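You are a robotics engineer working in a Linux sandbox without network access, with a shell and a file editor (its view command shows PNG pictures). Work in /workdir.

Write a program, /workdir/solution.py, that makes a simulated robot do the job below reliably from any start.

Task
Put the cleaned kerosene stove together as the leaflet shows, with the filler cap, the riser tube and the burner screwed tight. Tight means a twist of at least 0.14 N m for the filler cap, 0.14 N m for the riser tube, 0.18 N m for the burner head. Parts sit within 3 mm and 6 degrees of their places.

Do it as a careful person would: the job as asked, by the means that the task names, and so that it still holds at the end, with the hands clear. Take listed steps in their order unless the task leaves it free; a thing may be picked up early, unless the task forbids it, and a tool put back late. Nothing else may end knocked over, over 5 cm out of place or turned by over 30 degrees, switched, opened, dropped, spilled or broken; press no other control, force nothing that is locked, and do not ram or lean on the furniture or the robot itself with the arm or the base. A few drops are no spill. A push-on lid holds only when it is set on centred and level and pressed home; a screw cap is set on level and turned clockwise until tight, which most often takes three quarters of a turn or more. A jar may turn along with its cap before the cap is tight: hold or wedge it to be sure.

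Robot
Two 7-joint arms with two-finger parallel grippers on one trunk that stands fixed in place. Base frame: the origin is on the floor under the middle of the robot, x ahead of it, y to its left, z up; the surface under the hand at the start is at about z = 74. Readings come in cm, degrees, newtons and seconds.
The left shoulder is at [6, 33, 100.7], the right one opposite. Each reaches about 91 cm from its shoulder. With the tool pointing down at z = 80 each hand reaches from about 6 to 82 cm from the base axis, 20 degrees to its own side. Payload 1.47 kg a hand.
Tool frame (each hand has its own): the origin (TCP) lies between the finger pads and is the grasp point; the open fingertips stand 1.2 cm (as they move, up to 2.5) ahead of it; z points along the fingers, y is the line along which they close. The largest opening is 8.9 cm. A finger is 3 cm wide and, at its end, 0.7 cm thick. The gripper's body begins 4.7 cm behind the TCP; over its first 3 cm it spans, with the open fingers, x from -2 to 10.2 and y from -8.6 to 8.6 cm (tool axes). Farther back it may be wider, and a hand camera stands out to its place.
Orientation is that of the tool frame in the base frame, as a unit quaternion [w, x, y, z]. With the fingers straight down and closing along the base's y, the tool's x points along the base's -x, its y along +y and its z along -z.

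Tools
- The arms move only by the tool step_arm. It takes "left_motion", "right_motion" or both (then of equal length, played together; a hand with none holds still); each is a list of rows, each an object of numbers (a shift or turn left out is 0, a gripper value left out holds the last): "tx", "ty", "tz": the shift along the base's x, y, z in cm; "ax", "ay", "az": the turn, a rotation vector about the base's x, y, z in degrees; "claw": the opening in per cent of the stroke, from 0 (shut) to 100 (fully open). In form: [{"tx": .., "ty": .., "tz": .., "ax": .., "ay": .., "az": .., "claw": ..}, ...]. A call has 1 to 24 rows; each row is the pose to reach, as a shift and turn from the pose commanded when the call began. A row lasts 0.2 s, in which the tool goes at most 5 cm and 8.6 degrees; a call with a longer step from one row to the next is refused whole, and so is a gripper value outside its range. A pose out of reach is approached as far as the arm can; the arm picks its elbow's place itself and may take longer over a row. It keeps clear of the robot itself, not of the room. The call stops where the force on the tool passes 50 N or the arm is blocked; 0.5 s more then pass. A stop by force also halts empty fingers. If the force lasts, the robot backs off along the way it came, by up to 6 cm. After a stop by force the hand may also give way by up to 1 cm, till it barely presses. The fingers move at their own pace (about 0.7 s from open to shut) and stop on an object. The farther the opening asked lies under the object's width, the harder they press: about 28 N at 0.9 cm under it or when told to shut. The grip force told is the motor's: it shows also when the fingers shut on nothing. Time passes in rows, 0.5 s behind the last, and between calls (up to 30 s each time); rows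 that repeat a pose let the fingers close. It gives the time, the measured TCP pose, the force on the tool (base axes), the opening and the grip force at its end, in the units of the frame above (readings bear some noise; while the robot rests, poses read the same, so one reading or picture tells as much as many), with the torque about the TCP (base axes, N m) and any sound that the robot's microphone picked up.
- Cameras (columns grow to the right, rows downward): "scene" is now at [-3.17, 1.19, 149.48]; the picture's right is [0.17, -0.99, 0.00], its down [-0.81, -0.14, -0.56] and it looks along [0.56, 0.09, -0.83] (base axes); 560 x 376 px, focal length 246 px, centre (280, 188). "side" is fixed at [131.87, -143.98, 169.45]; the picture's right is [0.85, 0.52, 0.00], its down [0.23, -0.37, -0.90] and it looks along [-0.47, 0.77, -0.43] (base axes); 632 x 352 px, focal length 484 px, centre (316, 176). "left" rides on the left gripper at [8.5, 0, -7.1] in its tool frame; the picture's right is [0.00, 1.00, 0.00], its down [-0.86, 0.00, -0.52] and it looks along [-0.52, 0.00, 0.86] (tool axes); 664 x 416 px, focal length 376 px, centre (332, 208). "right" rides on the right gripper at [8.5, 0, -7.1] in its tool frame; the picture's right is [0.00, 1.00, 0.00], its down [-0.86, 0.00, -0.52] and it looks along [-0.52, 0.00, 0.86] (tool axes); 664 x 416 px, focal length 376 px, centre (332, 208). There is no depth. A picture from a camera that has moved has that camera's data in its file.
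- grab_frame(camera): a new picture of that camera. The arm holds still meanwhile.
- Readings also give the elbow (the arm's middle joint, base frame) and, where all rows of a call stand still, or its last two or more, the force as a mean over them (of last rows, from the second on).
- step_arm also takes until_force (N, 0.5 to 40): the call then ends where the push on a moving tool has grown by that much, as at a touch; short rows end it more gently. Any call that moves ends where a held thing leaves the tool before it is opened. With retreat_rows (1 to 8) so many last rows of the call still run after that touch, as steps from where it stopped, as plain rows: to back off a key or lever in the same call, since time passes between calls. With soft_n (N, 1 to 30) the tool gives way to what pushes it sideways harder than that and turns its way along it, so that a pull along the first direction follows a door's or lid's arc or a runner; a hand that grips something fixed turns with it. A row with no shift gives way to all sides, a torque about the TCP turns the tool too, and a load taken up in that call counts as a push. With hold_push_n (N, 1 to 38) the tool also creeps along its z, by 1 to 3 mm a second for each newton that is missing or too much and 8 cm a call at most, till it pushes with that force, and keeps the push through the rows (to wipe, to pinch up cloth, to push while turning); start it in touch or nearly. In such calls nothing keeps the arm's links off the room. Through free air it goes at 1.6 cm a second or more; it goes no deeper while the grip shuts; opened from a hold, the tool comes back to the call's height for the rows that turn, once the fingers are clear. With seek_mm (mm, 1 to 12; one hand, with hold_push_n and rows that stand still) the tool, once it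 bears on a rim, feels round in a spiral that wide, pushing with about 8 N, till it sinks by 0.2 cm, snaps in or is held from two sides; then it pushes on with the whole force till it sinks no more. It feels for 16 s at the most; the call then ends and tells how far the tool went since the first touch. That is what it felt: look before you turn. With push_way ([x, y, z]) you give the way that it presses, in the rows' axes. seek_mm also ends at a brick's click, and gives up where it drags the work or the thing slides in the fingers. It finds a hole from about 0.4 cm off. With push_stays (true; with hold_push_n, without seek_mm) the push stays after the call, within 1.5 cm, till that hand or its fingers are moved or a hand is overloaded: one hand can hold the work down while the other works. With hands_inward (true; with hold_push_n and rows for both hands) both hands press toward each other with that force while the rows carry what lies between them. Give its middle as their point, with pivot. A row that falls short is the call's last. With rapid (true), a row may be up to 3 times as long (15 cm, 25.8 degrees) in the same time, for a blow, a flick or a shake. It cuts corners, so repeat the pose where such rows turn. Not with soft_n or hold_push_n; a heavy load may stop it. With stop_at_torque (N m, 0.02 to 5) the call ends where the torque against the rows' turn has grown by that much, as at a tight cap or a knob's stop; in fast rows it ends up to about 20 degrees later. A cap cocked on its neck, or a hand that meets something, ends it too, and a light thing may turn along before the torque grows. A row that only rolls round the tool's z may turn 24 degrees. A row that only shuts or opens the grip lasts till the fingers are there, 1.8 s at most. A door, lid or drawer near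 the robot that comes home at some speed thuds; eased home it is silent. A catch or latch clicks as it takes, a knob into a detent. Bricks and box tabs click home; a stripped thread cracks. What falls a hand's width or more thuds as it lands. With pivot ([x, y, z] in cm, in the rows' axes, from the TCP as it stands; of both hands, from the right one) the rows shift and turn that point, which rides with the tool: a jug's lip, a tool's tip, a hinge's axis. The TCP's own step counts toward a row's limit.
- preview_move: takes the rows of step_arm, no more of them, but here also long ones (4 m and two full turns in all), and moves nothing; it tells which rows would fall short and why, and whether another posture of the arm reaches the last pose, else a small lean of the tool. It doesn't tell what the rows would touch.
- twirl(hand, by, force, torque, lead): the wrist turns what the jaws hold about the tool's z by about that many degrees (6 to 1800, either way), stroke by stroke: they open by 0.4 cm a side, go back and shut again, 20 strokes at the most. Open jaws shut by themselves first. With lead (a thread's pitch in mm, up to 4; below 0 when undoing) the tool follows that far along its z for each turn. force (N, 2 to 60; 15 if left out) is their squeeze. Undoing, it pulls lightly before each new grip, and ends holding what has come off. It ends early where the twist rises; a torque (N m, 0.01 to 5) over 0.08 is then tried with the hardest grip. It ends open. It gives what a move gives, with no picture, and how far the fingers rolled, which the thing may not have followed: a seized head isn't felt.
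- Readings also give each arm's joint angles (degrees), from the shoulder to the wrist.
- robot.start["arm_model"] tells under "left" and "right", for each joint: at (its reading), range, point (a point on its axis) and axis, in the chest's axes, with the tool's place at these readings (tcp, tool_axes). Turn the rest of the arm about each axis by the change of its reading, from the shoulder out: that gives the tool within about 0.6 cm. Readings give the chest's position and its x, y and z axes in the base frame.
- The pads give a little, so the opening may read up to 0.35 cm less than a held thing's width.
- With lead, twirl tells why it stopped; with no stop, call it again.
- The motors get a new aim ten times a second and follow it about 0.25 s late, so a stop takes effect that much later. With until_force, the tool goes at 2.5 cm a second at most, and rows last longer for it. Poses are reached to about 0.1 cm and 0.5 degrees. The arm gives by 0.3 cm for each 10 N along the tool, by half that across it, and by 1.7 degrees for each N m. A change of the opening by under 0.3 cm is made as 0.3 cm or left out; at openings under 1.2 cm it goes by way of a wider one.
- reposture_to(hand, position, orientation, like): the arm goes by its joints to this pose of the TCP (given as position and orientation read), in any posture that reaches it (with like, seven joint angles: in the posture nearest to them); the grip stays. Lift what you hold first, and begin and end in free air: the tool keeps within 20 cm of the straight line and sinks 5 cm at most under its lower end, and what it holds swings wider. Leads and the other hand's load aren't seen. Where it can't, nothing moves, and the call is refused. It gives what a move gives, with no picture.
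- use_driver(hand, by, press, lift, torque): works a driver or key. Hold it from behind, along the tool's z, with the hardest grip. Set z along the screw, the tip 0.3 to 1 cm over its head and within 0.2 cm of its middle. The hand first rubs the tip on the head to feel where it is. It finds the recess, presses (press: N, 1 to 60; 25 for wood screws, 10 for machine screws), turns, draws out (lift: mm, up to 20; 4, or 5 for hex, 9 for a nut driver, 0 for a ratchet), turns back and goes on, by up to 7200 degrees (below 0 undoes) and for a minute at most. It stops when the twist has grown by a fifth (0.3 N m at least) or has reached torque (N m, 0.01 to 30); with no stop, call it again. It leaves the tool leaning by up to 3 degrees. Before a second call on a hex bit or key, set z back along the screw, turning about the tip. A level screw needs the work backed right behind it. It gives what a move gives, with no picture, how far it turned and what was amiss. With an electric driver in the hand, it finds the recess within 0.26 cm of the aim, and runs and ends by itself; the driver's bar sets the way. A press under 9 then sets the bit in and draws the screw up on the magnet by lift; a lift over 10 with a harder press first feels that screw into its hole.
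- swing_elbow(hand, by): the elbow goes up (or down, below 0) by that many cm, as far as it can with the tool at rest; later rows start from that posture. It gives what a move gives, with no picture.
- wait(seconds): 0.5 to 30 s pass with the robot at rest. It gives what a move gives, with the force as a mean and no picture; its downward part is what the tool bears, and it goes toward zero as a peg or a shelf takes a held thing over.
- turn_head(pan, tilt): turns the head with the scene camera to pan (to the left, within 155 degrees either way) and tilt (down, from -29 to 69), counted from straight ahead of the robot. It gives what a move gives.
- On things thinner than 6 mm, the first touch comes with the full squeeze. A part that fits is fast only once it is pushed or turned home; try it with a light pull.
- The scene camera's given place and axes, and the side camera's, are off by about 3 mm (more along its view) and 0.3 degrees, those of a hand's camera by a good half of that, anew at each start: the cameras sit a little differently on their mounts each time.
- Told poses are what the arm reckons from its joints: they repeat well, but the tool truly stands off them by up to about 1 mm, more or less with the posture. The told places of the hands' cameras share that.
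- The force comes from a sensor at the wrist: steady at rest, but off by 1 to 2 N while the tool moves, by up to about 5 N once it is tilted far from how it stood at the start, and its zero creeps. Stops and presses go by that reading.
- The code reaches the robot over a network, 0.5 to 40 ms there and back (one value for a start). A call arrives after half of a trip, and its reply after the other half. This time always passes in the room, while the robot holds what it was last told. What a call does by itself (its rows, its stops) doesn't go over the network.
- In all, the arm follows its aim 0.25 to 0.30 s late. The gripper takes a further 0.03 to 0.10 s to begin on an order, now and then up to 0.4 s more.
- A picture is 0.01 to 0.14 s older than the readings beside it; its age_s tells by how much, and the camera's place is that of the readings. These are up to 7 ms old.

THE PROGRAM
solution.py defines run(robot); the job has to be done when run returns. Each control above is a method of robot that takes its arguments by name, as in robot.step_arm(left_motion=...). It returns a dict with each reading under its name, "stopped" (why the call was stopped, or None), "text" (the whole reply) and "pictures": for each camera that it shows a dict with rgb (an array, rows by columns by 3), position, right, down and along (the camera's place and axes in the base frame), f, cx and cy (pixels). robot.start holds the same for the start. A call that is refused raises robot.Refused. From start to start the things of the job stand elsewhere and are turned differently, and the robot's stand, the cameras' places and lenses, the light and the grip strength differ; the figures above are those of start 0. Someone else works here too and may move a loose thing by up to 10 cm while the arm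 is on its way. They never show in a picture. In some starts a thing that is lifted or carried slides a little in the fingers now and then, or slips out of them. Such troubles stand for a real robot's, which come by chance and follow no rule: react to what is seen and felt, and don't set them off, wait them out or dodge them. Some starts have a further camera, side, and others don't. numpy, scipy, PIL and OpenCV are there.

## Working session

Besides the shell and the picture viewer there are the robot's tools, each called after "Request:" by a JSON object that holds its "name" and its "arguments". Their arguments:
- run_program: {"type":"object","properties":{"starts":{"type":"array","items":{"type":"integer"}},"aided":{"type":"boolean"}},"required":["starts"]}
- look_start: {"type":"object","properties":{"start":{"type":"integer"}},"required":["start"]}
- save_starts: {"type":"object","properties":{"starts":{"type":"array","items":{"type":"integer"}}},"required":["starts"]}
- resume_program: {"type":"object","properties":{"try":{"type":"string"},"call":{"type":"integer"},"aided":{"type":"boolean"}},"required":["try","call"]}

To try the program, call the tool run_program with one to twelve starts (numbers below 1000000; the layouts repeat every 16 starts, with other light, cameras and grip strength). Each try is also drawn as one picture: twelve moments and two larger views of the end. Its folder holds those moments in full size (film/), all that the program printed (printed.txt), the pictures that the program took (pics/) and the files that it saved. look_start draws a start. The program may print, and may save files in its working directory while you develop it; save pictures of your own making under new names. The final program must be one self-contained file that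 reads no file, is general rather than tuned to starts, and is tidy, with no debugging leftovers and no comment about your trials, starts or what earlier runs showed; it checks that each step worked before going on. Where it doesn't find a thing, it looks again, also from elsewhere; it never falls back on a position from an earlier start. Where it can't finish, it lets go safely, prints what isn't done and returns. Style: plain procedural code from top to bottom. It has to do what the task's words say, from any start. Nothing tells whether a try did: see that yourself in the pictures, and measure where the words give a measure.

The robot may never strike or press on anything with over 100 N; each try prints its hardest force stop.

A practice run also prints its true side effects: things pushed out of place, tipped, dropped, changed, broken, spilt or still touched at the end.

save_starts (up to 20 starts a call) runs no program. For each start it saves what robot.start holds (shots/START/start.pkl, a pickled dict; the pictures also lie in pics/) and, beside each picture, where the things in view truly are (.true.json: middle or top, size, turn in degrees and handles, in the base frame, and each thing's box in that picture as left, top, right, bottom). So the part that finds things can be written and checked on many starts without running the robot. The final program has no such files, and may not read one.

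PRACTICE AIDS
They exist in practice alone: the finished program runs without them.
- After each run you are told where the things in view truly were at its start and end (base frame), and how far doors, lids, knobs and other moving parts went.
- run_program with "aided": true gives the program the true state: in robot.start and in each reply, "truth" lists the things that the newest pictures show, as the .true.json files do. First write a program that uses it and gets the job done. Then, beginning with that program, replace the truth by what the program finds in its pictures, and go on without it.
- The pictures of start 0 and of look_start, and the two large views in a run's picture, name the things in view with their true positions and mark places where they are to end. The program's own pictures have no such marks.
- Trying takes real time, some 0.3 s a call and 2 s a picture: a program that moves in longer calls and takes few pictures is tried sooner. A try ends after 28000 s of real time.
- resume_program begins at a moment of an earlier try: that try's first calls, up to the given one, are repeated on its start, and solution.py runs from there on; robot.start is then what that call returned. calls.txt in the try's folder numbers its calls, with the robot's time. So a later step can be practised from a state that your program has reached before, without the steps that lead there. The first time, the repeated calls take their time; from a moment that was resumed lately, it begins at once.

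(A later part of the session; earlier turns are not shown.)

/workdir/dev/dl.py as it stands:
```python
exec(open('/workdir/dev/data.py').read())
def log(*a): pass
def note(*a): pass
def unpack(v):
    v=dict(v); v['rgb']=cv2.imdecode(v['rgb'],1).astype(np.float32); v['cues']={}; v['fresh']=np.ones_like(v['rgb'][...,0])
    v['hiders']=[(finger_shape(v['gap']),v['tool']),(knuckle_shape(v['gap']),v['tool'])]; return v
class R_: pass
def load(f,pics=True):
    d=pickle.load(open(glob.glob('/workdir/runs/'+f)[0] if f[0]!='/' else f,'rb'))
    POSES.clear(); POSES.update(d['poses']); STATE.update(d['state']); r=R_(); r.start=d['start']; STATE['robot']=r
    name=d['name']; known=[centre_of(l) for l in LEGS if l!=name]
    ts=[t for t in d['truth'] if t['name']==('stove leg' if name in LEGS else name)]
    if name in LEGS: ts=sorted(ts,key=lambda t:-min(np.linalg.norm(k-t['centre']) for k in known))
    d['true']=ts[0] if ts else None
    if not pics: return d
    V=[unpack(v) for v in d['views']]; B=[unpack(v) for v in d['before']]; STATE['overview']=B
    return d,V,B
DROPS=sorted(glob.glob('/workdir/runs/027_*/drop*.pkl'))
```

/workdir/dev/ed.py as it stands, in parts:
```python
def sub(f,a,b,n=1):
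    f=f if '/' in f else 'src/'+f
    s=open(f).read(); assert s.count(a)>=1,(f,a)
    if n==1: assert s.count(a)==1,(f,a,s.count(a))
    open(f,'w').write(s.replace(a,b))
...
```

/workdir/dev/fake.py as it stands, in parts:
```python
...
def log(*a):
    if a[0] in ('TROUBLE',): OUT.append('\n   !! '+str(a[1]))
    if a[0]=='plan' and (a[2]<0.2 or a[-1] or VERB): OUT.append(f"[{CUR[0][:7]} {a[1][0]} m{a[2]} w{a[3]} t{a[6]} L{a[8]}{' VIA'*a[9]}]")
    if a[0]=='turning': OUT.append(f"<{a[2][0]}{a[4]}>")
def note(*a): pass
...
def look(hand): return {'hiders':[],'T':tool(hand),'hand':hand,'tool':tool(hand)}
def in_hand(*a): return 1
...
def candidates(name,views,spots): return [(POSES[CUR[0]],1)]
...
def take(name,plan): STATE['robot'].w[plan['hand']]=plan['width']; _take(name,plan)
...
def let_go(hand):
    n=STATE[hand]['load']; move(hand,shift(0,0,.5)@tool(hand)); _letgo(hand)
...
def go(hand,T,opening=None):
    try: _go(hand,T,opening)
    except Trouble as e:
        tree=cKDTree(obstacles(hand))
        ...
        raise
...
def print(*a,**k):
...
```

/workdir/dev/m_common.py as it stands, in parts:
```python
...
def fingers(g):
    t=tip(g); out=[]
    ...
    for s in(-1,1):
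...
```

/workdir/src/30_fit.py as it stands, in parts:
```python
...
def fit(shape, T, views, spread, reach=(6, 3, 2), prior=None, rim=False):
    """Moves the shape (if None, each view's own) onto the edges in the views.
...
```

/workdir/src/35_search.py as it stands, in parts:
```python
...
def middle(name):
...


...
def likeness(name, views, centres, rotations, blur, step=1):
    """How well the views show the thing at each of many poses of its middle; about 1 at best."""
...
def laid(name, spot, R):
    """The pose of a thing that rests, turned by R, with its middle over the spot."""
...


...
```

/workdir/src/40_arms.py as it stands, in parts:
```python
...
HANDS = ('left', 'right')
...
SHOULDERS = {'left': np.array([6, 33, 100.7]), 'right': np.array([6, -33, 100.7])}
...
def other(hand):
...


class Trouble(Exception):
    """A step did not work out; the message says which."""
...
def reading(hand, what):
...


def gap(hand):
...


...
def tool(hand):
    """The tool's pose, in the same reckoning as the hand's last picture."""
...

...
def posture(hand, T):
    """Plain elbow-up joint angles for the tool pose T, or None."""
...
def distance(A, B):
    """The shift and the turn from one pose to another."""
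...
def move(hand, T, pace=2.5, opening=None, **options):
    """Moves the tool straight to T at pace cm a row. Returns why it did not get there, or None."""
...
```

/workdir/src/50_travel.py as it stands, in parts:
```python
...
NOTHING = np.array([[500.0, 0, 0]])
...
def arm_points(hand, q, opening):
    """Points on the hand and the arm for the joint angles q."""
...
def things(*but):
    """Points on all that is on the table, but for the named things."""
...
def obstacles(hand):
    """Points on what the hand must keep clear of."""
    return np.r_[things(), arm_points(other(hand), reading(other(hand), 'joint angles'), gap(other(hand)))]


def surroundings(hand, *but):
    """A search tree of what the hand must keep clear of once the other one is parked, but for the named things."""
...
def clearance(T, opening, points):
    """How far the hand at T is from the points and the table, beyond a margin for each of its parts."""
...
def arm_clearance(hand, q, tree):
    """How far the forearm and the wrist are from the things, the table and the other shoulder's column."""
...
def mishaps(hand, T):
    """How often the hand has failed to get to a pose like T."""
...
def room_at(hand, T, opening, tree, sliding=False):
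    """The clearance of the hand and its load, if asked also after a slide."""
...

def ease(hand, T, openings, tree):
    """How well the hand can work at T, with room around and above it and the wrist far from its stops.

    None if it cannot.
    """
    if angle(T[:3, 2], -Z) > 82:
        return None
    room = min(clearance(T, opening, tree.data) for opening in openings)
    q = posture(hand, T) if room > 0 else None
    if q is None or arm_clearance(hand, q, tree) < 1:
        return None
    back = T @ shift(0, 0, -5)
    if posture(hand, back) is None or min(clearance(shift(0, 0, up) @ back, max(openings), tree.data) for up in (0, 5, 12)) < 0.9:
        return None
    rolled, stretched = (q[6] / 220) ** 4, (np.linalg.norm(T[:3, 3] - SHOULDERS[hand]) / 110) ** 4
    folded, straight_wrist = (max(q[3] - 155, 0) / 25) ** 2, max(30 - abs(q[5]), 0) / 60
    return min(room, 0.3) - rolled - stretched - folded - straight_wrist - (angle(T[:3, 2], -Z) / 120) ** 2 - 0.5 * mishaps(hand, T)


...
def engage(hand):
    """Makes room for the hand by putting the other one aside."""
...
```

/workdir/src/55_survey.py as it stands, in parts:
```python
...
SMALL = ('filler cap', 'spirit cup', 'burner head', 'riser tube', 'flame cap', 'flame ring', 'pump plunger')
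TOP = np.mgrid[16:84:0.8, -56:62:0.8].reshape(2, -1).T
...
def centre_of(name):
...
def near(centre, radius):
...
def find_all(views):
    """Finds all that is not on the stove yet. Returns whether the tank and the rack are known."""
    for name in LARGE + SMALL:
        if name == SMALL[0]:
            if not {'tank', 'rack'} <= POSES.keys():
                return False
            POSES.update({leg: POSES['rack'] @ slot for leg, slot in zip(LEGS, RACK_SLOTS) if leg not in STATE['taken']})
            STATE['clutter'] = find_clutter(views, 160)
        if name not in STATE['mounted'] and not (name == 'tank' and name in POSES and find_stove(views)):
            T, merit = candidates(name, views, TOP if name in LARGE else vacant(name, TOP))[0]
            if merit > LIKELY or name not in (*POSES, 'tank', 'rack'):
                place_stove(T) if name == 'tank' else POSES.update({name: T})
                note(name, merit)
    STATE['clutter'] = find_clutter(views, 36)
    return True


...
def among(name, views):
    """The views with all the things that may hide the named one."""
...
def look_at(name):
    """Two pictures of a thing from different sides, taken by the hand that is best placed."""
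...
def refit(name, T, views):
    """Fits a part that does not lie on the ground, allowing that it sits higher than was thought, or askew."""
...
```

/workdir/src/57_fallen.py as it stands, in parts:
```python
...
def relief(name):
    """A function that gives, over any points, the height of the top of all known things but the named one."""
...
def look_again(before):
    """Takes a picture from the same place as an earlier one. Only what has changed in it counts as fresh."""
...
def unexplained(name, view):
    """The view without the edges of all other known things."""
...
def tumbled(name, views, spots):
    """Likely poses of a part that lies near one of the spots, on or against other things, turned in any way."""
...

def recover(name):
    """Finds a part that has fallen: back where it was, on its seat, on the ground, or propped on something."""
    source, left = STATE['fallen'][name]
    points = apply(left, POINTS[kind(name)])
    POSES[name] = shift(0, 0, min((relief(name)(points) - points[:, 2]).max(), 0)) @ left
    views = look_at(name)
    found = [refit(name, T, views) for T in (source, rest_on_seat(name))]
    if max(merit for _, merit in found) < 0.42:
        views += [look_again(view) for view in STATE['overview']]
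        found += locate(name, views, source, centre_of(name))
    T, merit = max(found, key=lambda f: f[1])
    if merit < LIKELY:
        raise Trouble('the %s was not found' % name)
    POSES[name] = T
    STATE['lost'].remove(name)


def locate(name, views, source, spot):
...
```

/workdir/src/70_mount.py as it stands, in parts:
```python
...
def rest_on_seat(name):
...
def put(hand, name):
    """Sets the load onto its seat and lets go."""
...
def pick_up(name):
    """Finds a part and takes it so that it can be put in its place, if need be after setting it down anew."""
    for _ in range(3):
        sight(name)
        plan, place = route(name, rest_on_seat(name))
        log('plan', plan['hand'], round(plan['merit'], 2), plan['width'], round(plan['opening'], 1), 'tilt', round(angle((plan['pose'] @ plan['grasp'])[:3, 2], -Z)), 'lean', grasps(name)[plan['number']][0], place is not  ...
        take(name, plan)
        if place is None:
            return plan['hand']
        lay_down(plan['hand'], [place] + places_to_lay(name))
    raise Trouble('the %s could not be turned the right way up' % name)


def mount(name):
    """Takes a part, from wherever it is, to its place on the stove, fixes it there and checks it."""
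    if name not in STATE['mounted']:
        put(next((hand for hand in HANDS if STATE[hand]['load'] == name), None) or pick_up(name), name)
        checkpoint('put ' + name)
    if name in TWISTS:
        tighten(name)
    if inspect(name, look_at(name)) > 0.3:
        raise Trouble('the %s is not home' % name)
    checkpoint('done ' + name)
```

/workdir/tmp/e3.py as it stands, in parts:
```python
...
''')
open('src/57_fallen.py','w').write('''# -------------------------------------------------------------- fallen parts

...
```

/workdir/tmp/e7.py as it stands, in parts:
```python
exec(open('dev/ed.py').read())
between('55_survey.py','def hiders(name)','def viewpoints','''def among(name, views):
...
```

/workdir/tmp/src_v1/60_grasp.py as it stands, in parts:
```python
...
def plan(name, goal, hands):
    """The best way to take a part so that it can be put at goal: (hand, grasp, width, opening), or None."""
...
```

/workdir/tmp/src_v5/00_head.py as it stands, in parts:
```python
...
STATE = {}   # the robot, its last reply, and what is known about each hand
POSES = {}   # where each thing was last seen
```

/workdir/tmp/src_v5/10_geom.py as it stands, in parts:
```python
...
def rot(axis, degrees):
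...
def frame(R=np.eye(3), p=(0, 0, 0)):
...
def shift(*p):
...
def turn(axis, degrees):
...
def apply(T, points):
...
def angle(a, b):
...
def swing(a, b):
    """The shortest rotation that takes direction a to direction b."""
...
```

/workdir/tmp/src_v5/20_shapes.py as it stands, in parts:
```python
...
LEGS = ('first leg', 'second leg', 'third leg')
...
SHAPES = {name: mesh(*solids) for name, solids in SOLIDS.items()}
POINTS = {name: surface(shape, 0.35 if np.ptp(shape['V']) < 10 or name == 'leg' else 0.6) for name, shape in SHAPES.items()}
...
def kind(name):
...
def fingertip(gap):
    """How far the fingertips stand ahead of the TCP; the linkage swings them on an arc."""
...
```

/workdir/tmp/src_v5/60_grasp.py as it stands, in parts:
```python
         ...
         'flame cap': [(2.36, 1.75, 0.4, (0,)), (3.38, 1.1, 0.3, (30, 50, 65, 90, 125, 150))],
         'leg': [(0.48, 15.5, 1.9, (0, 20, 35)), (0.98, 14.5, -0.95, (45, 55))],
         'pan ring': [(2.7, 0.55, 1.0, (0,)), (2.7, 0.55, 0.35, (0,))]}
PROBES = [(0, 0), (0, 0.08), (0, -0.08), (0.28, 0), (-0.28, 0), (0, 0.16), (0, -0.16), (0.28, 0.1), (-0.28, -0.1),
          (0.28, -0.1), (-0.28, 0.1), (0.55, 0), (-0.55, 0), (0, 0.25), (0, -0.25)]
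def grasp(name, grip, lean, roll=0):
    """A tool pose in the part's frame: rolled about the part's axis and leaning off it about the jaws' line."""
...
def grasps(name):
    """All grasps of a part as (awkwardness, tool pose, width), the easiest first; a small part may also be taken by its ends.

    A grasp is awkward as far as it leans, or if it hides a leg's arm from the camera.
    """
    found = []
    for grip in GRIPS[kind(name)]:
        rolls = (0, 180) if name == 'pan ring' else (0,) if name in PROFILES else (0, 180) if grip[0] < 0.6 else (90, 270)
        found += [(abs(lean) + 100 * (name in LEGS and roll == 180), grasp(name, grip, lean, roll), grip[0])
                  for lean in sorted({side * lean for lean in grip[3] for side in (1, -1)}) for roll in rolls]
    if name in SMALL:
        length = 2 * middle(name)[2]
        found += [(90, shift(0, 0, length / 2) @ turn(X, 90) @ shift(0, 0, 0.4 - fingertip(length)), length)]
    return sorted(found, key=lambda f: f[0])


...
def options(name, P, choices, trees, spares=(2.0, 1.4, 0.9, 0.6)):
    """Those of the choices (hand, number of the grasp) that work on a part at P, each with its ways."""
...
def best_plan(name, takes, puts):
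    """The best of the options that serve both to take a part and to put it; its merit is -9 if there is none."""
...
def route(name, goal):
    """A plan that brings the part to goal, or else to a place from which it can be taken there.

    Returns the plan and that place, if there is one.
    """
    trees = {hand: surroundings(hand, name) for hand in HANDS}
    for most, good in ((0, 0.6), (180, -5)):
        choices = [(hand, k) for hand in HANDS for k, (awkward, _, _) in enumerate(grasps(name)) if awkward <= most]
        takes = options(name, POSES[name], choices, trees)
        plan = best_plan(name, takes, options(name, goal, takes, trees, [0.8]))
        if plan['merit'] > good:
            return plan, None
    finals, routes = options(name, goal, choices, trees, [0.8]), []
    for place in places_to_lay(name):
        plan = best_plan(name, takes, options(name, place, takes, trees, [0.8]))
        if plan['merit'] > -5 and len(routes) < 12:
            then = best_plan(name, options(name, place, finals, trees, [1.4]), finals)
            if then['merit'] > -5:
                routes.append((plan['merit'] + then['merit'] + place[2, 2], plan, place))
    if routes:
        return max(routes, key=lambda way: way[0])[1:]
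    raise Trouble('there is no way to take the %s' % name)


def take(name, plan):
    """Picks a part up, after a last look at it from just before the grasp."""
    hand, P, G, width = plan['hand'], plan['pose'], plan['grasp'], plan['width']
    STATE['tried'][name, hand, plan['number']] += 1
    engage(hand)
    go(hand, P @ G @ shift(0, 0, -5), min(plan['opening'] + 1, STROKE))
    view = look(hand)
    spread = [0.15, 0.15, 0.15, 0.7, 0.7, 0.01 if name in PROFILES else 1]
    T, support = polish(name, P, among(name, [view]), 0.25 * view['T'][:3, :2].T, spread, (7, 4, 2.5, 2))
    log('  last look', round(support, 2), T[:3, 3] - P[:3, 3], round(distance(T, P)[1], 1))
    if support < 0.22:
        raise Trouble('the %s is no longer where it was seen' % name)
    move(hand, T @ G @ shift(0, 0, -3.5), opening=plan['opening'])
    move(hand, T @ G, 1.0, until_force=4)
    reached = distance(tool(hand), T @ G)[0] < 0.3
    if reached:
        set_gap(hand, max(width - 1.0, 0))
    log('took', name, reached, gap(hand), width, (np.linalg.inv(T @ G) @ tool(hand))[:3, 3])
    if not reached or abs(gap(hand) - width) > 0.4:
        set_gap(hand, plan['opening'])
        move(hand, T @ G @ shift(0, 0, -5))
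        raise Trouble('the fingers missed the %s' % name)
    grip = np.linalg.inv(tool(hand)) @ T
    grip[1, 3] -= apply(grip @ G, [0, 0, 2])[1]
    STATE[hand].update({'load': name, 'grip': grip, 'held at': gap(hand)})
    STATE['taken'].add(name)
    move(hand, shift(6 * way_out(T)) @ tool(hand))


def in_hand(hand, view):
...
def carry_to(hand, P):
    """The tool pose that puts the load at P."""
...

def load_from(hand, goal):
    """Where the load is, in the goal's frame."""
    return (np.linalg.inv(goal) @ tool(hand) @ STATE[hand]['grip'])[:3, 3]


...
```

```bash
cd /workdir && cat > tmp/t8.py <<'E'
exec(open('/workdir/dev/dl.py').read())
for k in sys.argv[1:]:
    d=load('027_start%s/drop%s.pkl'%tuple(k.split(':')),False); name=d['name']; t=d['true']
    found=pickle.load(open('tmp/loc_%s.pkl'%k,'rb'))
    T=min(found,key=lambda f:np.linalg.norm(apply(f[0],middle('leg'))-t['centre'])-f[1])[0]
    POSES[name]=T
    trees={h:surroundings(h,name) for h in HANDS}
    ch=[(h,i) for h in HANDS for i in range(len(grasps(name)))]
    takes=options(name,T,ch,trees); puts=options(name,rest_on_seat(name),ch,trees,[0.8])
    print(k,name,apply(T,middle('leg')),T[:3,2],T[:3,1],'low',apply(T,POINTS['leg'])[:,2].min())
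    print('  takes',[(h[0],i,grasps(name)[i][0],round(w[0][0],2)) for (h,i),w in takes.items()])
    print('  puts',[(h[0],i,round(w[0][0],2)) for (h,i),w in puts.items()])
    for i,(a,G,w) in enumerate(grasps(name)):
        if w>0.6 and angle((T@G)[:3,2],-Z)<82: print('   ',i,a,'tilt',round(angle((T@G)[:3,2],-Z)),'clr',round(clearance(T@G,w+0.6,trees['left'].data),2),'camera up',round((T@G)[2,0],2),[posture(h,T@G) is not None for h in HANDS])
E
ls tmp/loc_*; OMP_NUM_THREADS=1 python3 tmp/t8.py 48:0599 52:1318 53:0597 61:0706 48:0795
```

```text
tmp/loc_48:0208.pkl
tmp/loc_48:0599.pkl
tmp/loc_48:0664.pkl
tmp/loc_48:0795.pkl
tmp/loc_49:0068.pkl
tmp/loc_49:0228.pkl
tmp/loc_49:0273.pkl
tmp/loc_49:0643.pkl
tmp/loc_49:0856.pkl
tmp/loc_50:0432.pkl
tmp/loc_52:0163.pkl
tmp/loc_52:1318.pkl
tmp/loc_53:0070.pkl
tmp/loc_53:0134.pkl
tmp/loc_53:0520.pkl
tmp/loc_53:0597.pkl
tmp/loc_55:0070.pkl
tmp/loc_55:0209.pkl
tmp/loc_55:0613.pkl
tmp/loc_56:0542.pkl
tmp/loc_56:0660.pkl
tmp/loc_61:0283.pkl
tmp/loc_61:0357.pkl
tmp/loc_61:0556.pkl
tmp/loc_61:0706.pkl
48:0599 first leg [66.69 18.24 74.28] [ 0.93 -0.36  0.01] [-0.02 -0.02  1.  ] low 73.91905812084079
  takes []
  puts [('l', 0, np.float64(0.28)), ('l', 1, np.float64(0.29)), ('l', 2, np.float64(0.21)), ('l', 4, np.float64(0.13)), ('l', 7, np.float64(-0.14)), ('l', 13, np.float64(0.32)), ('l', 14, np.float64(0.3)), ('l', 15, np.float64(0.27)), ('l', 16, np.float64(0.25)), ('l', 17, np.float64(0.18)), ('r', 1, np.float64(-0.09)), ('r', 15, np.float64(0.17)), ('r', 17, np.float64(-0.08))]
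    5 45 tilt 45 clr -0.56 camera up 0.7 [False, False]
    8 45 tilt 45 clr -1.38 camera up -0.7 [False, False]
    9 55 tilt 35 clr -0.56 camera up 0.57 [False, False]
    12 55 tilt 35 clr -0.56 camera up -0.57 [False, False]
52:1318 third leg [55.87 31.53 74.32] [-0.13 -0.99  0.02] [ 0.18 -0.05 -0.98] low 73.84335924159366
  takes []
  puts [('l', 0, np.float64(0.37)), ('l', 1, np.float64(0.34)), ('l', 2, np.float64(0.33)), ('l', 4, np.float64(0.21)), ('l', 5, np.float64(0.22)), ('l', 6, np.float64(0.03)), ('l', 7, np.float64(-0.01)), ('l', 8, np.float64(-0.03)), ('l', 10, np.float64(-0.1)), ('l', 11, np.float64(-0.19)), ('l', 13, np.float64(0.24)), ('l', 14, np.float64(0.28)), ('l', 15, np.float64(0.15)), ('l', 16, np.float64(0.23)), ('l', 17, np.float64(0.06)), ('r', 0, np.float64(0.15)), ('r', 1, np.float64(0.16)), ('r', 6, np.float64(0.05)), ('r', 7, np.float64(0.04)), ('r', 10, np.float64(0.05)), ('r', 11, np.float64(-0.02)), ('r', 13, np.float64(0.24)), ('r', 15, np.float64(0.21)), ('r', 17, np.float64(0.13))]
    6 45 tilt 45 clr -1.4 camera up 0.68 [True, True]
    7 45 tilt 45 clr -3.19 camera up -0.68 [True, True]
    10 55 tilt 35 clr -0.69 camera up 0.54 [True, True]
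    11 55 tilt 35 clr -2.61 camera up -0.54 [True, True]
53:0597 third leg [59.48  5.44 74.29] [ 0.03 -0.99  0.12] [ 0.21 -0.11 -0.97] low 73.19676870869147
  takes [('l', 10, 55, np.float64(0.09)), ('l', 11, 55, np.float64(0.28)), ('r', 6, 45, np.float64(0.13)), ('r', 10, 55, np.float64(0.12)), ('r', 11, 55, np.float64(0.16))]
  puts [('l', 0, np.float64(0.36)), ('l', 1, np.float64(0.33)), ('l', 2, np.float64(0.31)), ('l', 4, np.float64(-0.2)), ('l', 5, np.float64(0.22)), ('l', 6, np.float64(0.22)), ('l', 7, np.float64(0.11)), ('l', 8, np.float64(0.06)), ('l', 9, np.float64(0.15)), ('l', 10, np.float64(0.15)), ('l', 11, np.float64(0.0)), ('l', 12, np.float64(-0.03)), ('l', 13, np.float64(0.04)), ('l', 14, np.float64(0.1)), ('l', 15, np.float64(-0.02)), ('l', 16, np.float64(-0.34)), ('l', 17, np.float64(-0.06)), ('r', 0, np.float64(0.24)), ('r', 1, np.float64(0.22)), ('r', 2, np.float64(0.19)), ('r', 4, np.float64(0.11)), ('r', 6, np.float64(-0.42)), ('r', 7, np.float64(-0.21)), ('r', 10, np.float64(-0.2)), ('r', 11, np.float64(0.03)), ('r', 13, np.float64(0.23)), ('r', 14, np.float64(0.22)), ('r', 15, np.float64(0.18)), ('r', 16, np.float64(0.17)), ('r', 17, np.float64(0.11))]
    6 45 tilt 39 clr 0.64 camera up 0.6 [True, True]
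    7 45 tilt 39 clr -0.62 camera up -0.6 [True, True]
    10 55 tilt 30 clr 0.94 camera up 0.46 [True, True]
    11 55 tilt 30 clr 0.29 camera up -0.46 [True, True]
61:0706 first leg [29.07 16.93 74.86] [-0.57  0.82  0.07] [-0.01 -0.1   1.  ] low 74.02381300703898
  takes []
  puts [('l', 0, np.float64(0.27)), ('l', 1, np.float64(0.27)), ('l', 2, np.float64(0.2)), ('l', 4, np.float64(0.12)), ('l', 5, np.float64(-0.14)), ('l', 8, np.float64(-0.17)), ('l', 9, np.float64(0.11)), ('l', 12, np.float64(0.08)), ('l', 13, np.float64(0.31)), ('l', 14, np.float64(0.29)), ('l', 15, np.float64(0.26)), ('l', 16, np.float64(0.24)), ('l', 17, np.float64(0.18)), ('r', 0, np.float64(0.35)), ('r', 1, np.float64(0.33)), ('r', 2, np.float64(0.32)), ('r', 4, np.float64(-0.01)), ('r', 5, np.float64(0.21)), ('r', 6, np.float64(0.21)), ('r', 7, np.float64(0.04)), ('r', 8, np.float64(0.12)), ('r', 9, np.float64(0.14)), ('r', 12, np.float64(0.01)), ('r', 13, np.float64(0.09)), ('r', 14, np.float64(0.14)), ('r', 15, np.float64(0.03)), ('r', 16, np.float64(-0.07)), ('r', 17, np.float64(-0.02))]
    5 45 tilt 41 clr -0.43 camera up 0.65 [False, True]
    8 45 tilt 41 clr -0.43 camera up -0.65 [False, True]
    9 55 tilt 31 clr -0.46 camera up 0.51 [False, True]
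    12 55 tilt 31 clr -0.46 camera up -0.51 [False, True]
48:0795 third leg [43.37  1.16 74.22] [-0.93  0.38  0.  ] [0. 0. 1.] low 73.95842823888296
  takes [('l', 9, 55, np.float64(0.08)), ('l', 12, 55, np.float64(-0.2)), ('r', 9, 55, np.float64(-0.05)), ('r', 12, 55, np.float64(0.07))]
  puts [('l', 0, np.float64(0.1)), ('l', 1, np.float64(0.14)), ('l', 2, np.float64(0.05)), ('l', 5, np.float64(0.17)), ('l', 8, np.float64(0.1)), ('l', 9, np.float64(0.1)), ('l', 12, np.float64(0.0)), ('l', 13, np.float64(0.31)), ('l', 14, np.float64(0.28)), ('l', 15, np.float64(0.28)), ('l', 17, np.float64(0.09)), ('r', 0, np.float64(0.27)), ('r', 1, np.float64(0.25)), ('r', 2, np.float64(0.22)), ('r', 4, np.float64(0.14)), ('r', 5, np.float64(-0.38)), ('r', 8, np.float64(-0.18)), ('r', 9, np.float64(-0.17)), ('r', 12, np.float64(0.09)), ('r', 13, np.float64(0.25)), ('r', 14, np.float64(0.24)), ('r', 15, np.float64(0.19)), ('r', 16, np.float64(0.19)), ('r', 17, np.float64(0.11))]
    5 45 tilt 45 clr -0.31 camera up 0.71 [True, True]
    8 45 tilt 45 clr -1.45 camera up -0.71 [True, True]
    9 55 tilt 35 clr 0.0 camera up 0.57 [True, True]
    12 55 tilt 35 clr 0.0 camera up -0.57 [True, True]
```

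```bash
cd /workdir && grep -n "DROP\|LOCATED\|took\|in hand\|TROUBLE\|CHECK\|^plan\|lowered\|FAILED\|seen" runs/027_start48/log.txt | sed -n '/first leg/,$p' | awk 'NR>6' | tail -75 | cut -c1-170
```

```text
780:CHECK flame cap 0.66 [-0.01 -0.03 -0.13] 1.2
788:  seen first leg 0.66 [46.74 33.63 84.37] tilt 1.5 95.1
789:plan left 0.75 0.48 2.5 tilt 1 lean 0 False
798:took first leg True 0.48 0.48 [ 0.03 -0.03  0.01]
804:in hand 0.65 [ 0.02 -0.01 -0.03] [-0.2   0.07  0.09]
805:DROP first leg hover [54.95 18.64 93.79]
808:TROUBLE the first leg slipped out of the fingers
839:  seen tank 0.43 [49.14 12.02 79.47] tilt 0.0 -0.6
853:LOCATED first leg [66.67 18.24 74.49] 91 true [([66.7, 18.1, 74.2], 90, 0.3)]
860:  seen first leg 0.6 [66.72 18.22 74.31] tilt 90.0 68.7
861:TROUBLE there is no way to take the first leg
867:  seen first leg 0.59 [66.76 18.21 74.29] tilt 89.9 68.7
868:TROUBLE there is no way to take the first leg
875:  seen first leg 0.6 [66.71 18.22 74.33] tilt 90.0 68.7
876:TROUBLE there is no way to take the first leg
882:  seen first leg 0.6 [66.7  18.22 74.32] tilt 89.9 68.7
883:TROUBLE there is no way to take the first leg
884:FAILED first leg there is no way to take the first leg
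889:  seen second leg 0.66 [41.27 33.17 84.37] tilt 1.4 94.6
890:plan left 0.83 0.48 2.5 tilt 1 lean 0 False
899:took second leg True 0.48 0.48 [-0.06 -0.02  0.08]
903:DROP second leg carry [41.82 19.93 95.75]
906:TROUBLE the second leg slipped out of the fingers
935:  seen tank 0.45 [49.1  11.99 79.45] tilt 0.0 -0.6
946:LOCATED second leg [47.87 24.11 74.9 ] 86 true [([47.9, 24.0, 74.8], 86, 0.2)]
953:  seen second leg 0.6 [47.84 24.06 74.92] tilt 86.1 -41.6
954:plan left -0.18 0.98 1.6 tilt 41 lean 45 False
964:took second leg True 0.99 0.98 [-0.01 -0.05 -0.02]
971:in hand 0.42 [-0.25 -0.06  0.64] [-1.89 -3.85  1.12]
987:in hand 0.59 [-0.04  0.02  0.11] [-1.96  0.57 -0.49]
988:  seen tank 0.53 [49.16 12.01 79.28] tilt 0.0 -0.5
991:  lowered 2.86
993:  lowered 2.85
996:  lowered 2.86
998:  lowered 2.86
1001:  lowered 2.84
1003:  lowered 2.84
1006:  lowered 2.83
1008:  lowered 2.82
1011:  lowered 2.83
1013:  lowered 2.81
1016:  lowered 2.72
1018:  lowered -0.57
1028:  seen tank 0.52 [49.09 12.   79.47] tilt 0.0 -0.8
1029:CHECK second leg 0.05 [0.09 0.01 0.19] 0.6
1030:TROUBLE the second leg does not sit in its place
1035:  seen second leg 0.36 [38.04 23.61 74.81] tilt 89.2 -84.7
1041:  seen second leg 0.5 [42.15 27.36 74.06] tilt 90.5 95.2
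1047:  seen second leg 0.4 [42.27 26.91 73.54] tilt 90.3 95.3
1054:  seen second leg 0.5 [42.19 26.89 73.58] tilt 90.2 95.2
1055:TROUBLE there is no way to take the second leg
1062:  seen second leg 0.5 [42.26 26.87 73.67] tilt 90.2 95.0
1063:TROUBLE there is no way to take the second leg
1070:  seen second leg 0.53 [42.68 26.91 73.61] tilt 90.2 95.2
1071:TROUBLE there is no way to take the second leg
1072:FAILED second leg there is no way to take the second leg
1077:  seen third leg 0.66 [35.69 32.7  84.36] tilt 1.6 94.8
1078:plan left 0.57 0.48 2.5 tilt 2 lean 0 False
1086:took third leg True 0.48 0.48 [-0.03 -0.05 -0.  ]
1093:in hand 0.67 [-0.   -0.   -0.02] [-0.01 -0.06  0.09]
1094:DROP third leg hover [51.97  3.64 93.75]
1096:TROUBLE the third leg slipped out of the fingers
1126:  seen tank 0.44 [49.16 11.97 79.43] tilt 0.0 -0.7
1141:LOCATED third leg [43.37  1.16 74.28] 90 true [([43.4, 1.1, 74.2], 90, 0.1), ([41.4, 17.3, 78.1], 61, 16.7)]
1146:  seen third leg 0.76 [43.41  1.18 74.24] tilt 90.2 -112.2
1147:plan right -0.02 0.98 3.0 tilt 35 lean 55 False
1156:took third leg True 0.99 0.98 [-0.02  0.05  0.04]
1162:in hand 0.61 [-0.38  0.    0.46] [ 0.73 -0.03  0.27]
1168:in hand 0.63 [ 0.01  0.01 -0.03] [ 0.08 -0.27 -0.  ]
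1169:  seen tank 0.44 [49.16 11.88 79.17] tilt 0.0 -0.8
1172:  lowered 3.12
1174:  lowered 3.12
1177:  lowered -0.49
1189:  seen tank 0.61 [49.23 11.9  79.43] tilt 0.0 -0.7
1190:CHECK third leg 0.8 [-0.02 -0.01 -0.02] 1.3
```

```bash
cd /workdir && rm -rf tmp/src_v6 && cp -r src tmp/src_v6 && cat dev/ed.py && python3 - <<'E'
exec(open('dev/ed.py').read())
# ---- travel
sub('src/50_travel.py','''    """Points on what the hand must keep clear of."""
    return np.r_[things(), arm_points(other(hand), reading(other(hand), 'joint angles'), gap(other(hand)))]
''','''    """Points on what the hand must keep clear of: the things, the other arm and its load."""
    beside, name = other(hand), STATE[other(hand)]['load']
    load = apply(tool(beside) @ STATE[beside]['grip'], POINTS[kind(name)]) if name else NOTHING
    return np.r_[things(), arm_points(beside, reading(beside, 'joint angles'), gap(beside)), load]
''')
sub('src/50_travel.py','''def ease(hand, T, openings, tree):
    """How well the hand can work at T, with room around and above it and the wrist far from its stops.

    None if it cannot.
    """
''','''def strain(hand, T, q):
    """How near the posture q at T is to the arm's stops, to the end of its reach, or to a pose where the hand has failed."""
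    rolled, stretched = (q[6] / 220) ** 4, (np.linalg.norm(T[:3, 3] - SHOULDERS[hand]) / 110) ** 4
    folded, straight_wrist = (max(q[3] - 155, 0) / 25) ** 2, max(30 - abs(q[5]), 0) / 60
    return rolled + stretched + folded + straight_wrist + 0.5 * mishaps(hand, T)


def ease(hand, T, openings, tree):
    """How well the hand can work at T, with room around and above it and little strain; None if it cannot."""
''')
sub('src/50_travel.py','''    rolled, stretched = (q[6] / 220) ** 4, (np.linalg.norm(T[:3, 3] - SHOULDERS[hand]) / 110) ** 4
    folded, straight_wrist = (max(q[3] - 155, 0) / 25) ** 2, max(30 - abs(q[5]), 0) / 60
    return min(room, 0.3) - rolled - stretched - folded - straight_wrist - (angle(T[:3, 2], -Z) / 120) ** 2 - 0.5 * mishaps(hand, T)
''','''    return min(room, 0.3) - strain(hand, T, q) - (angle(T[:3, 2], -Z) / 120) ** 2
''')
# ---- grasps
sub('src/60_grasp.py','''         'leg': [(0.48, 15.5, 1.9, (0, 20, 35)), (0.98, 14.5, -0.95, (45, 55))],
''','''         'leg': [(0.48, 15.5, 1.9, (0, 20, 35)),
                 *((width, height, reach, (90,)) for width, reach in ((0.98, 0.1), (0.48, 0.3)) for height in (10, 7.5, 5))],
''')
sub('src/60_grasp.py','''    """All grasps of a part as (awkwardness, tool pose, width), the easiest first; a small part may also be taken by its ends.

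    A grasp is awkward as far as it leans, or if it hides a leg's arm from the camera.
    """''','''    """All grasps of a part as (awkwardness, tool pose, width), the easiest first.

    A grasp is awkward as far as it leans, or if it hides a leg's arm from the camera.
    A small part may also be taken by its ends, or with the edges of the fingers.
    """''')
sub('src/60_grasp.py','''        found += [(abs(lean) + 100 * (name in LEGS and roll == 180), grasp(name, grip, lean, roll), grip[0])
''','''        found += [(abs(lean) + 100 * (name in LEGS and roll == 180 and abs(lean) < 90), grasp(name, grip, lean, roll), grip[0])
''')
sub('src/60_grasp.py','''        length = 2 * middle(name)[2]
        found += [(90, shift(0, 0, length / 2) @ turn(X, 90) @ shift(0, 0, 0.4 - fingertip(length)), length)]
''','''        length, (_, plain, width) = 2 * middle(name)[2], found[0]
        found += [(90, shift(0, 0, length / 2) @ turn(X, 90) @ shift(0, 0, 0.4 - fingertip(length)), length)]
        found += [(160, plain @ shift(aside, 0, 0), width) for aside in (0.9, -0.9)]
''')
sub('src/60_grasp.py','''    """A plan that brings the part to goal, or else to a place from which it can be taken there.
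''','''    """A plan that brings the part to goal, or a leg to the other hand, or else to a place from which it can be taken there.
''')
sub('src/60_grasp.py','''            return plan, None
    finals,''','''            return plan, None
    if name in LEGS and takes:
        return best_plan(name, takes, takes), None
    finals,''')
sub('src/60_grasp.py','''    """Picks a part up, after a last look at it from just before the grasp."""
    hand, P, G, width = plan['hand'], plan['pose'], plan['grasp'], plan['width']
    STATE['tried'][name, hand, plan['number']] += 1
    engage(hand)
''','''    """Picks a part up, or takes it from the other hand, after a last look at it from just before the grasp."""
    hand, P, G, width = plan['hand'], plan['pose'], plan['grasp'], plan['width']
''')
sub('src/60_grasp.py','''    move(hand, T @ G, 1.0, until_force=4)
    reached = distance(tool(hand), T @ G)[0] < 0.3
''','''    deeper = 0.3 * (name in LEGS and abs(G[2, 2]) < 0.5)   # a lying leg is so flat that the fingertips must touch the ground
    move(hand, T @ G @ shift(0, 0, deeper), 1.0, until_force=4)
    reached = distance(tool(hand), T @ G @ shift(0, 0, deeper / 2))[0] < 0.3
''')
sub('src/60_grasp.py','''    STATE['taken'].add(name)
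    move(hand''','''    STATE['taken'].add(name)
    if STATE[other(hand)]['load'] == name:
        let_go(other(hand))
    move(hand''')
sub('src/60_grasp.py','''def load_from(hand, goal):''','''def hand_over(hand):
    """Holds a leg, which it has by the side, upright in free air for the other hand to take from above. Returns that hand."""
    name, taker, tree, meetings = STATE[hand]['load'], other(hand), cKDTree(things()), []
    _, G, width = grasps(name)[0]
    for x, y, z, yaw in np.mgrid[35:56:10, -15:16:10, 85:100:7, 0:360:30].reshape(4, -1).T:
        P = frame(rot(Z, yaw), (x, y, z))
        T = carry_to(hand, P)
        q = posture(hand, T) if room_at(hand, T, 3, tree, True) > 2.2 else None
        if q is not None and arm_clearance(hand, q, tree) > 3 and posture(hand, T @ shift(0, 0, -6)) is not None:
            merit = ease(taker, P @ G, (width + 3, width), cKDTree(np.r_[tree.data, arm_points(hand, q, 3)]))
            if merit is not None:
                meetings.append((merit - strain(hand, T, q) - (abs(q[4]) / 200) ** 2 - z / 200, T))
    if not meetings:
        raise Trouble('there is no room to hand the %s over' % name)
    engage(hand)
    log('meeting', len(meetings), round(max(m[0] for m in meetings), 2))
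    go(hand, max(meetings, key=lambda meeting: meeting[0])[1])
    in_hand(hand, look(hand))
    take(name, {'hand': taker, 'pose': tool(hand) @ STATE[hand]['grip'], 'grasp': G, 'width': width, 'opening': width + 2})
    return taker


def load_from(hand, goal):''')
sub('src/70_mount.py','''        take(name, plan)
        if place is None:''','''        STATE['tried'][name, plan['hand'], plan['number']] += 1
        engage(plan['hand'])
        take(name, plan)
        if place is None:''')
sub('src/70_mount.py','''        put(next((hand for hand in HANDS if STATE[hand]['load'] == name), None) or pick_up(name), name)
''','''        hand = next((hand for hand in HANDS if STATE[hand]['load'] == name), None) or pick_up(name)
        put(hand_over(hand) if name in LEGS and STATE[hand]['grip'][2, 2] > -0.5 else hand, name)
''')
# ---- fallen
s=open('src/57_fallen.py').read()
s=s[:s.index('def recover(name):')]+'''def locate(name, views, spots, close):
    """Poses of a fallen part with their merits, the best first: on the ground near the spots, or propped up near the close ones."""
    shape, views, found = kind(name), [unexplained(name, view) for view in views], []
    flat = [T for T, _ in candidates(shape, views, spots)]
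    for k, T in enumerate(flat + tumbled(name, views, close)):
        if name.endswith('ring') and T[2, 2] < 0:
            T = T @ shift(2 * middle(shape)) @ turn(X, 180)
        T, support = fit(SHAPES[shape], T, among(name, views), [0.4] * 3 + [6] * 3, (6, 3, 2))
        like = likeness(shape, views, apply(T, middle(shape))[None], T[None, :3, :3], 1)[0]
        log('   guess', k < len(flat), apply(T, middle(shape)), T[:3, 2], round(support, 2), round(like, 2))
        found.append((T, np.sqrt(support * max(like, 0)) + 0.03 * (k < len(flat))))
    return sorted(found, key=lambda f: -f[1])


def recover(name):
    """Finds a part that has fallen: back where it was, on its seat, on the ground, or propped on something."""
    source, left = STATE['fallen'][name]
    points = apply(left, POINTS[kind(name)])
    POSES[name] = shift(0, 0, min((relief(name)(points) - points[:, 2]).max(), 0)) @ left
    views, checked = look_at(name), [NOTHING[0]]
    T, merit = max((refit(name, T, views) for T in (source, rest_on_seat(name))), key=lambda f: f[1])
    if merit < 0.35:
        views += [look_again(view) for view in STATE['overview']]
        for POSES[name], chance in locate(name, views, TOP, near(centre_of(name), 14 if name in SMALL else 20)):
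            spot = centre_of(name)
            if merit < 0.35 and chance > 0.2 and len(checked) < 4 and np.linalg.norm(checked - spot, axis=1).min() > 2.5:
                checked.append(spot)
                T, merit = locate(name, look_at(name), near(spot, 2), near(spot, 2))[0]
    if merit < 0.35:
        raise Trouble('the %s was not found' % name)
    POSES[name] = T
    STATE['lost'].remove(name)


def settled(name, T):
    """The pose of a part laid flat on the ground, if it all but lies so; else T."""
    face, V = T[:3, 1 if name in LEGS else 2], SHAPES[kind(name)]['V']
    flat = laid(name, apply(T, middle(kind(name)))[:2], swing(face, Z * face[2]) @ T[:3, :3])
    return flat if np.abs(apply(flat, V) - apply(T, V)).max() < 0.45 else T
'''
open('src/57_fallen.py','w').write(s)
sub('src/55_survey.py','''        note(name, merit)
        moved =''','''        if name in STATE['fallen']:
            POSES[name] = settled(name, POSES[name])
        note(name, merit)
        moved =''')
E
tail -20 dev/fake.py
```

```text
def sub(f,a,b,n=1):
    f=f if '/' in f else 'src/'+f
    s=open(f).read(); assert s.count(a)>=1,(f,a)
    if n==1: assert s.count(a)==1,(f,a,s.count(a))
    open(f,'w').write(s.replace(a,b))
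def between(f,a,b,new):
    f=f if '/' in f else 'src/'+f
    s=open(f).read(); i=s.index(a); j=s.index(b,i) if b else len(s)
    open(f,'w').write(s[:i]+new+s[j:])
            if ORDER.index(name)>ORDER.index(order[-1]): break
            POSES[name]=seat(name); STATE['mounted'].append(name); continue
        if change: change(name)
        if persist(mount,name,tries=3): OUT.append('\n   FAILED '+name); r.q={h:posture(h,PARKED[h]) for h in HANDS}; STATE['now']=r.reply(); [STATE[h].update({'load':None,'holds tank':False}) for h in HANDS]; POSES[name]=seat(name); STATE['mounted']=list(ORDER[:ORDER.index(name)+1])
    persist(clear_hands)
    return f'{s}: sim {r.t:.0f}s {r.n} calls cpu {time.time()-t0:.0f}s '+' '.join(OUT)
_go=go
def go(hand,T,opening=None):
    try: _go(hand,T,opening)
    except Trouble as e:
        tree=cKDTree(obstacles(hand))
        r=exits(hand,tool(hand),gap(hand),tree,reading(hand,'joint angles')); f=exits(hand,T,opening or gap(hand),tree)
        g=lambda c:[(round(float(P[2,3]),1),round(float(room_at(hand,P,gap(hand),tree)),2),round(float(arm_clearance(hand,q,tree)),1)) for P,q in c]
        OUT.append(f"\n   GO FAIL {[x.name for x in traceback.extract_stack()[-4:-1]]} from {tool(hand)[:3,3].round(1)} {tool(hand)[:3,2].round(2)} {reading(hand,'joint angles').round()} to {T[:3,3].round(1)} {T[:3,2].round(2)} {posture(hand,T)}\n      rises {g(r)}\n      falls {g(f)}")
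        raise
_print=print
def print(*a,**k):
    if not str(a[0]).startswith('Trouble'): _print(*a,**k)
if __name__=='__main__':
    for s in eval(sys.argv[1]): print(trial(s),flush=True)
```

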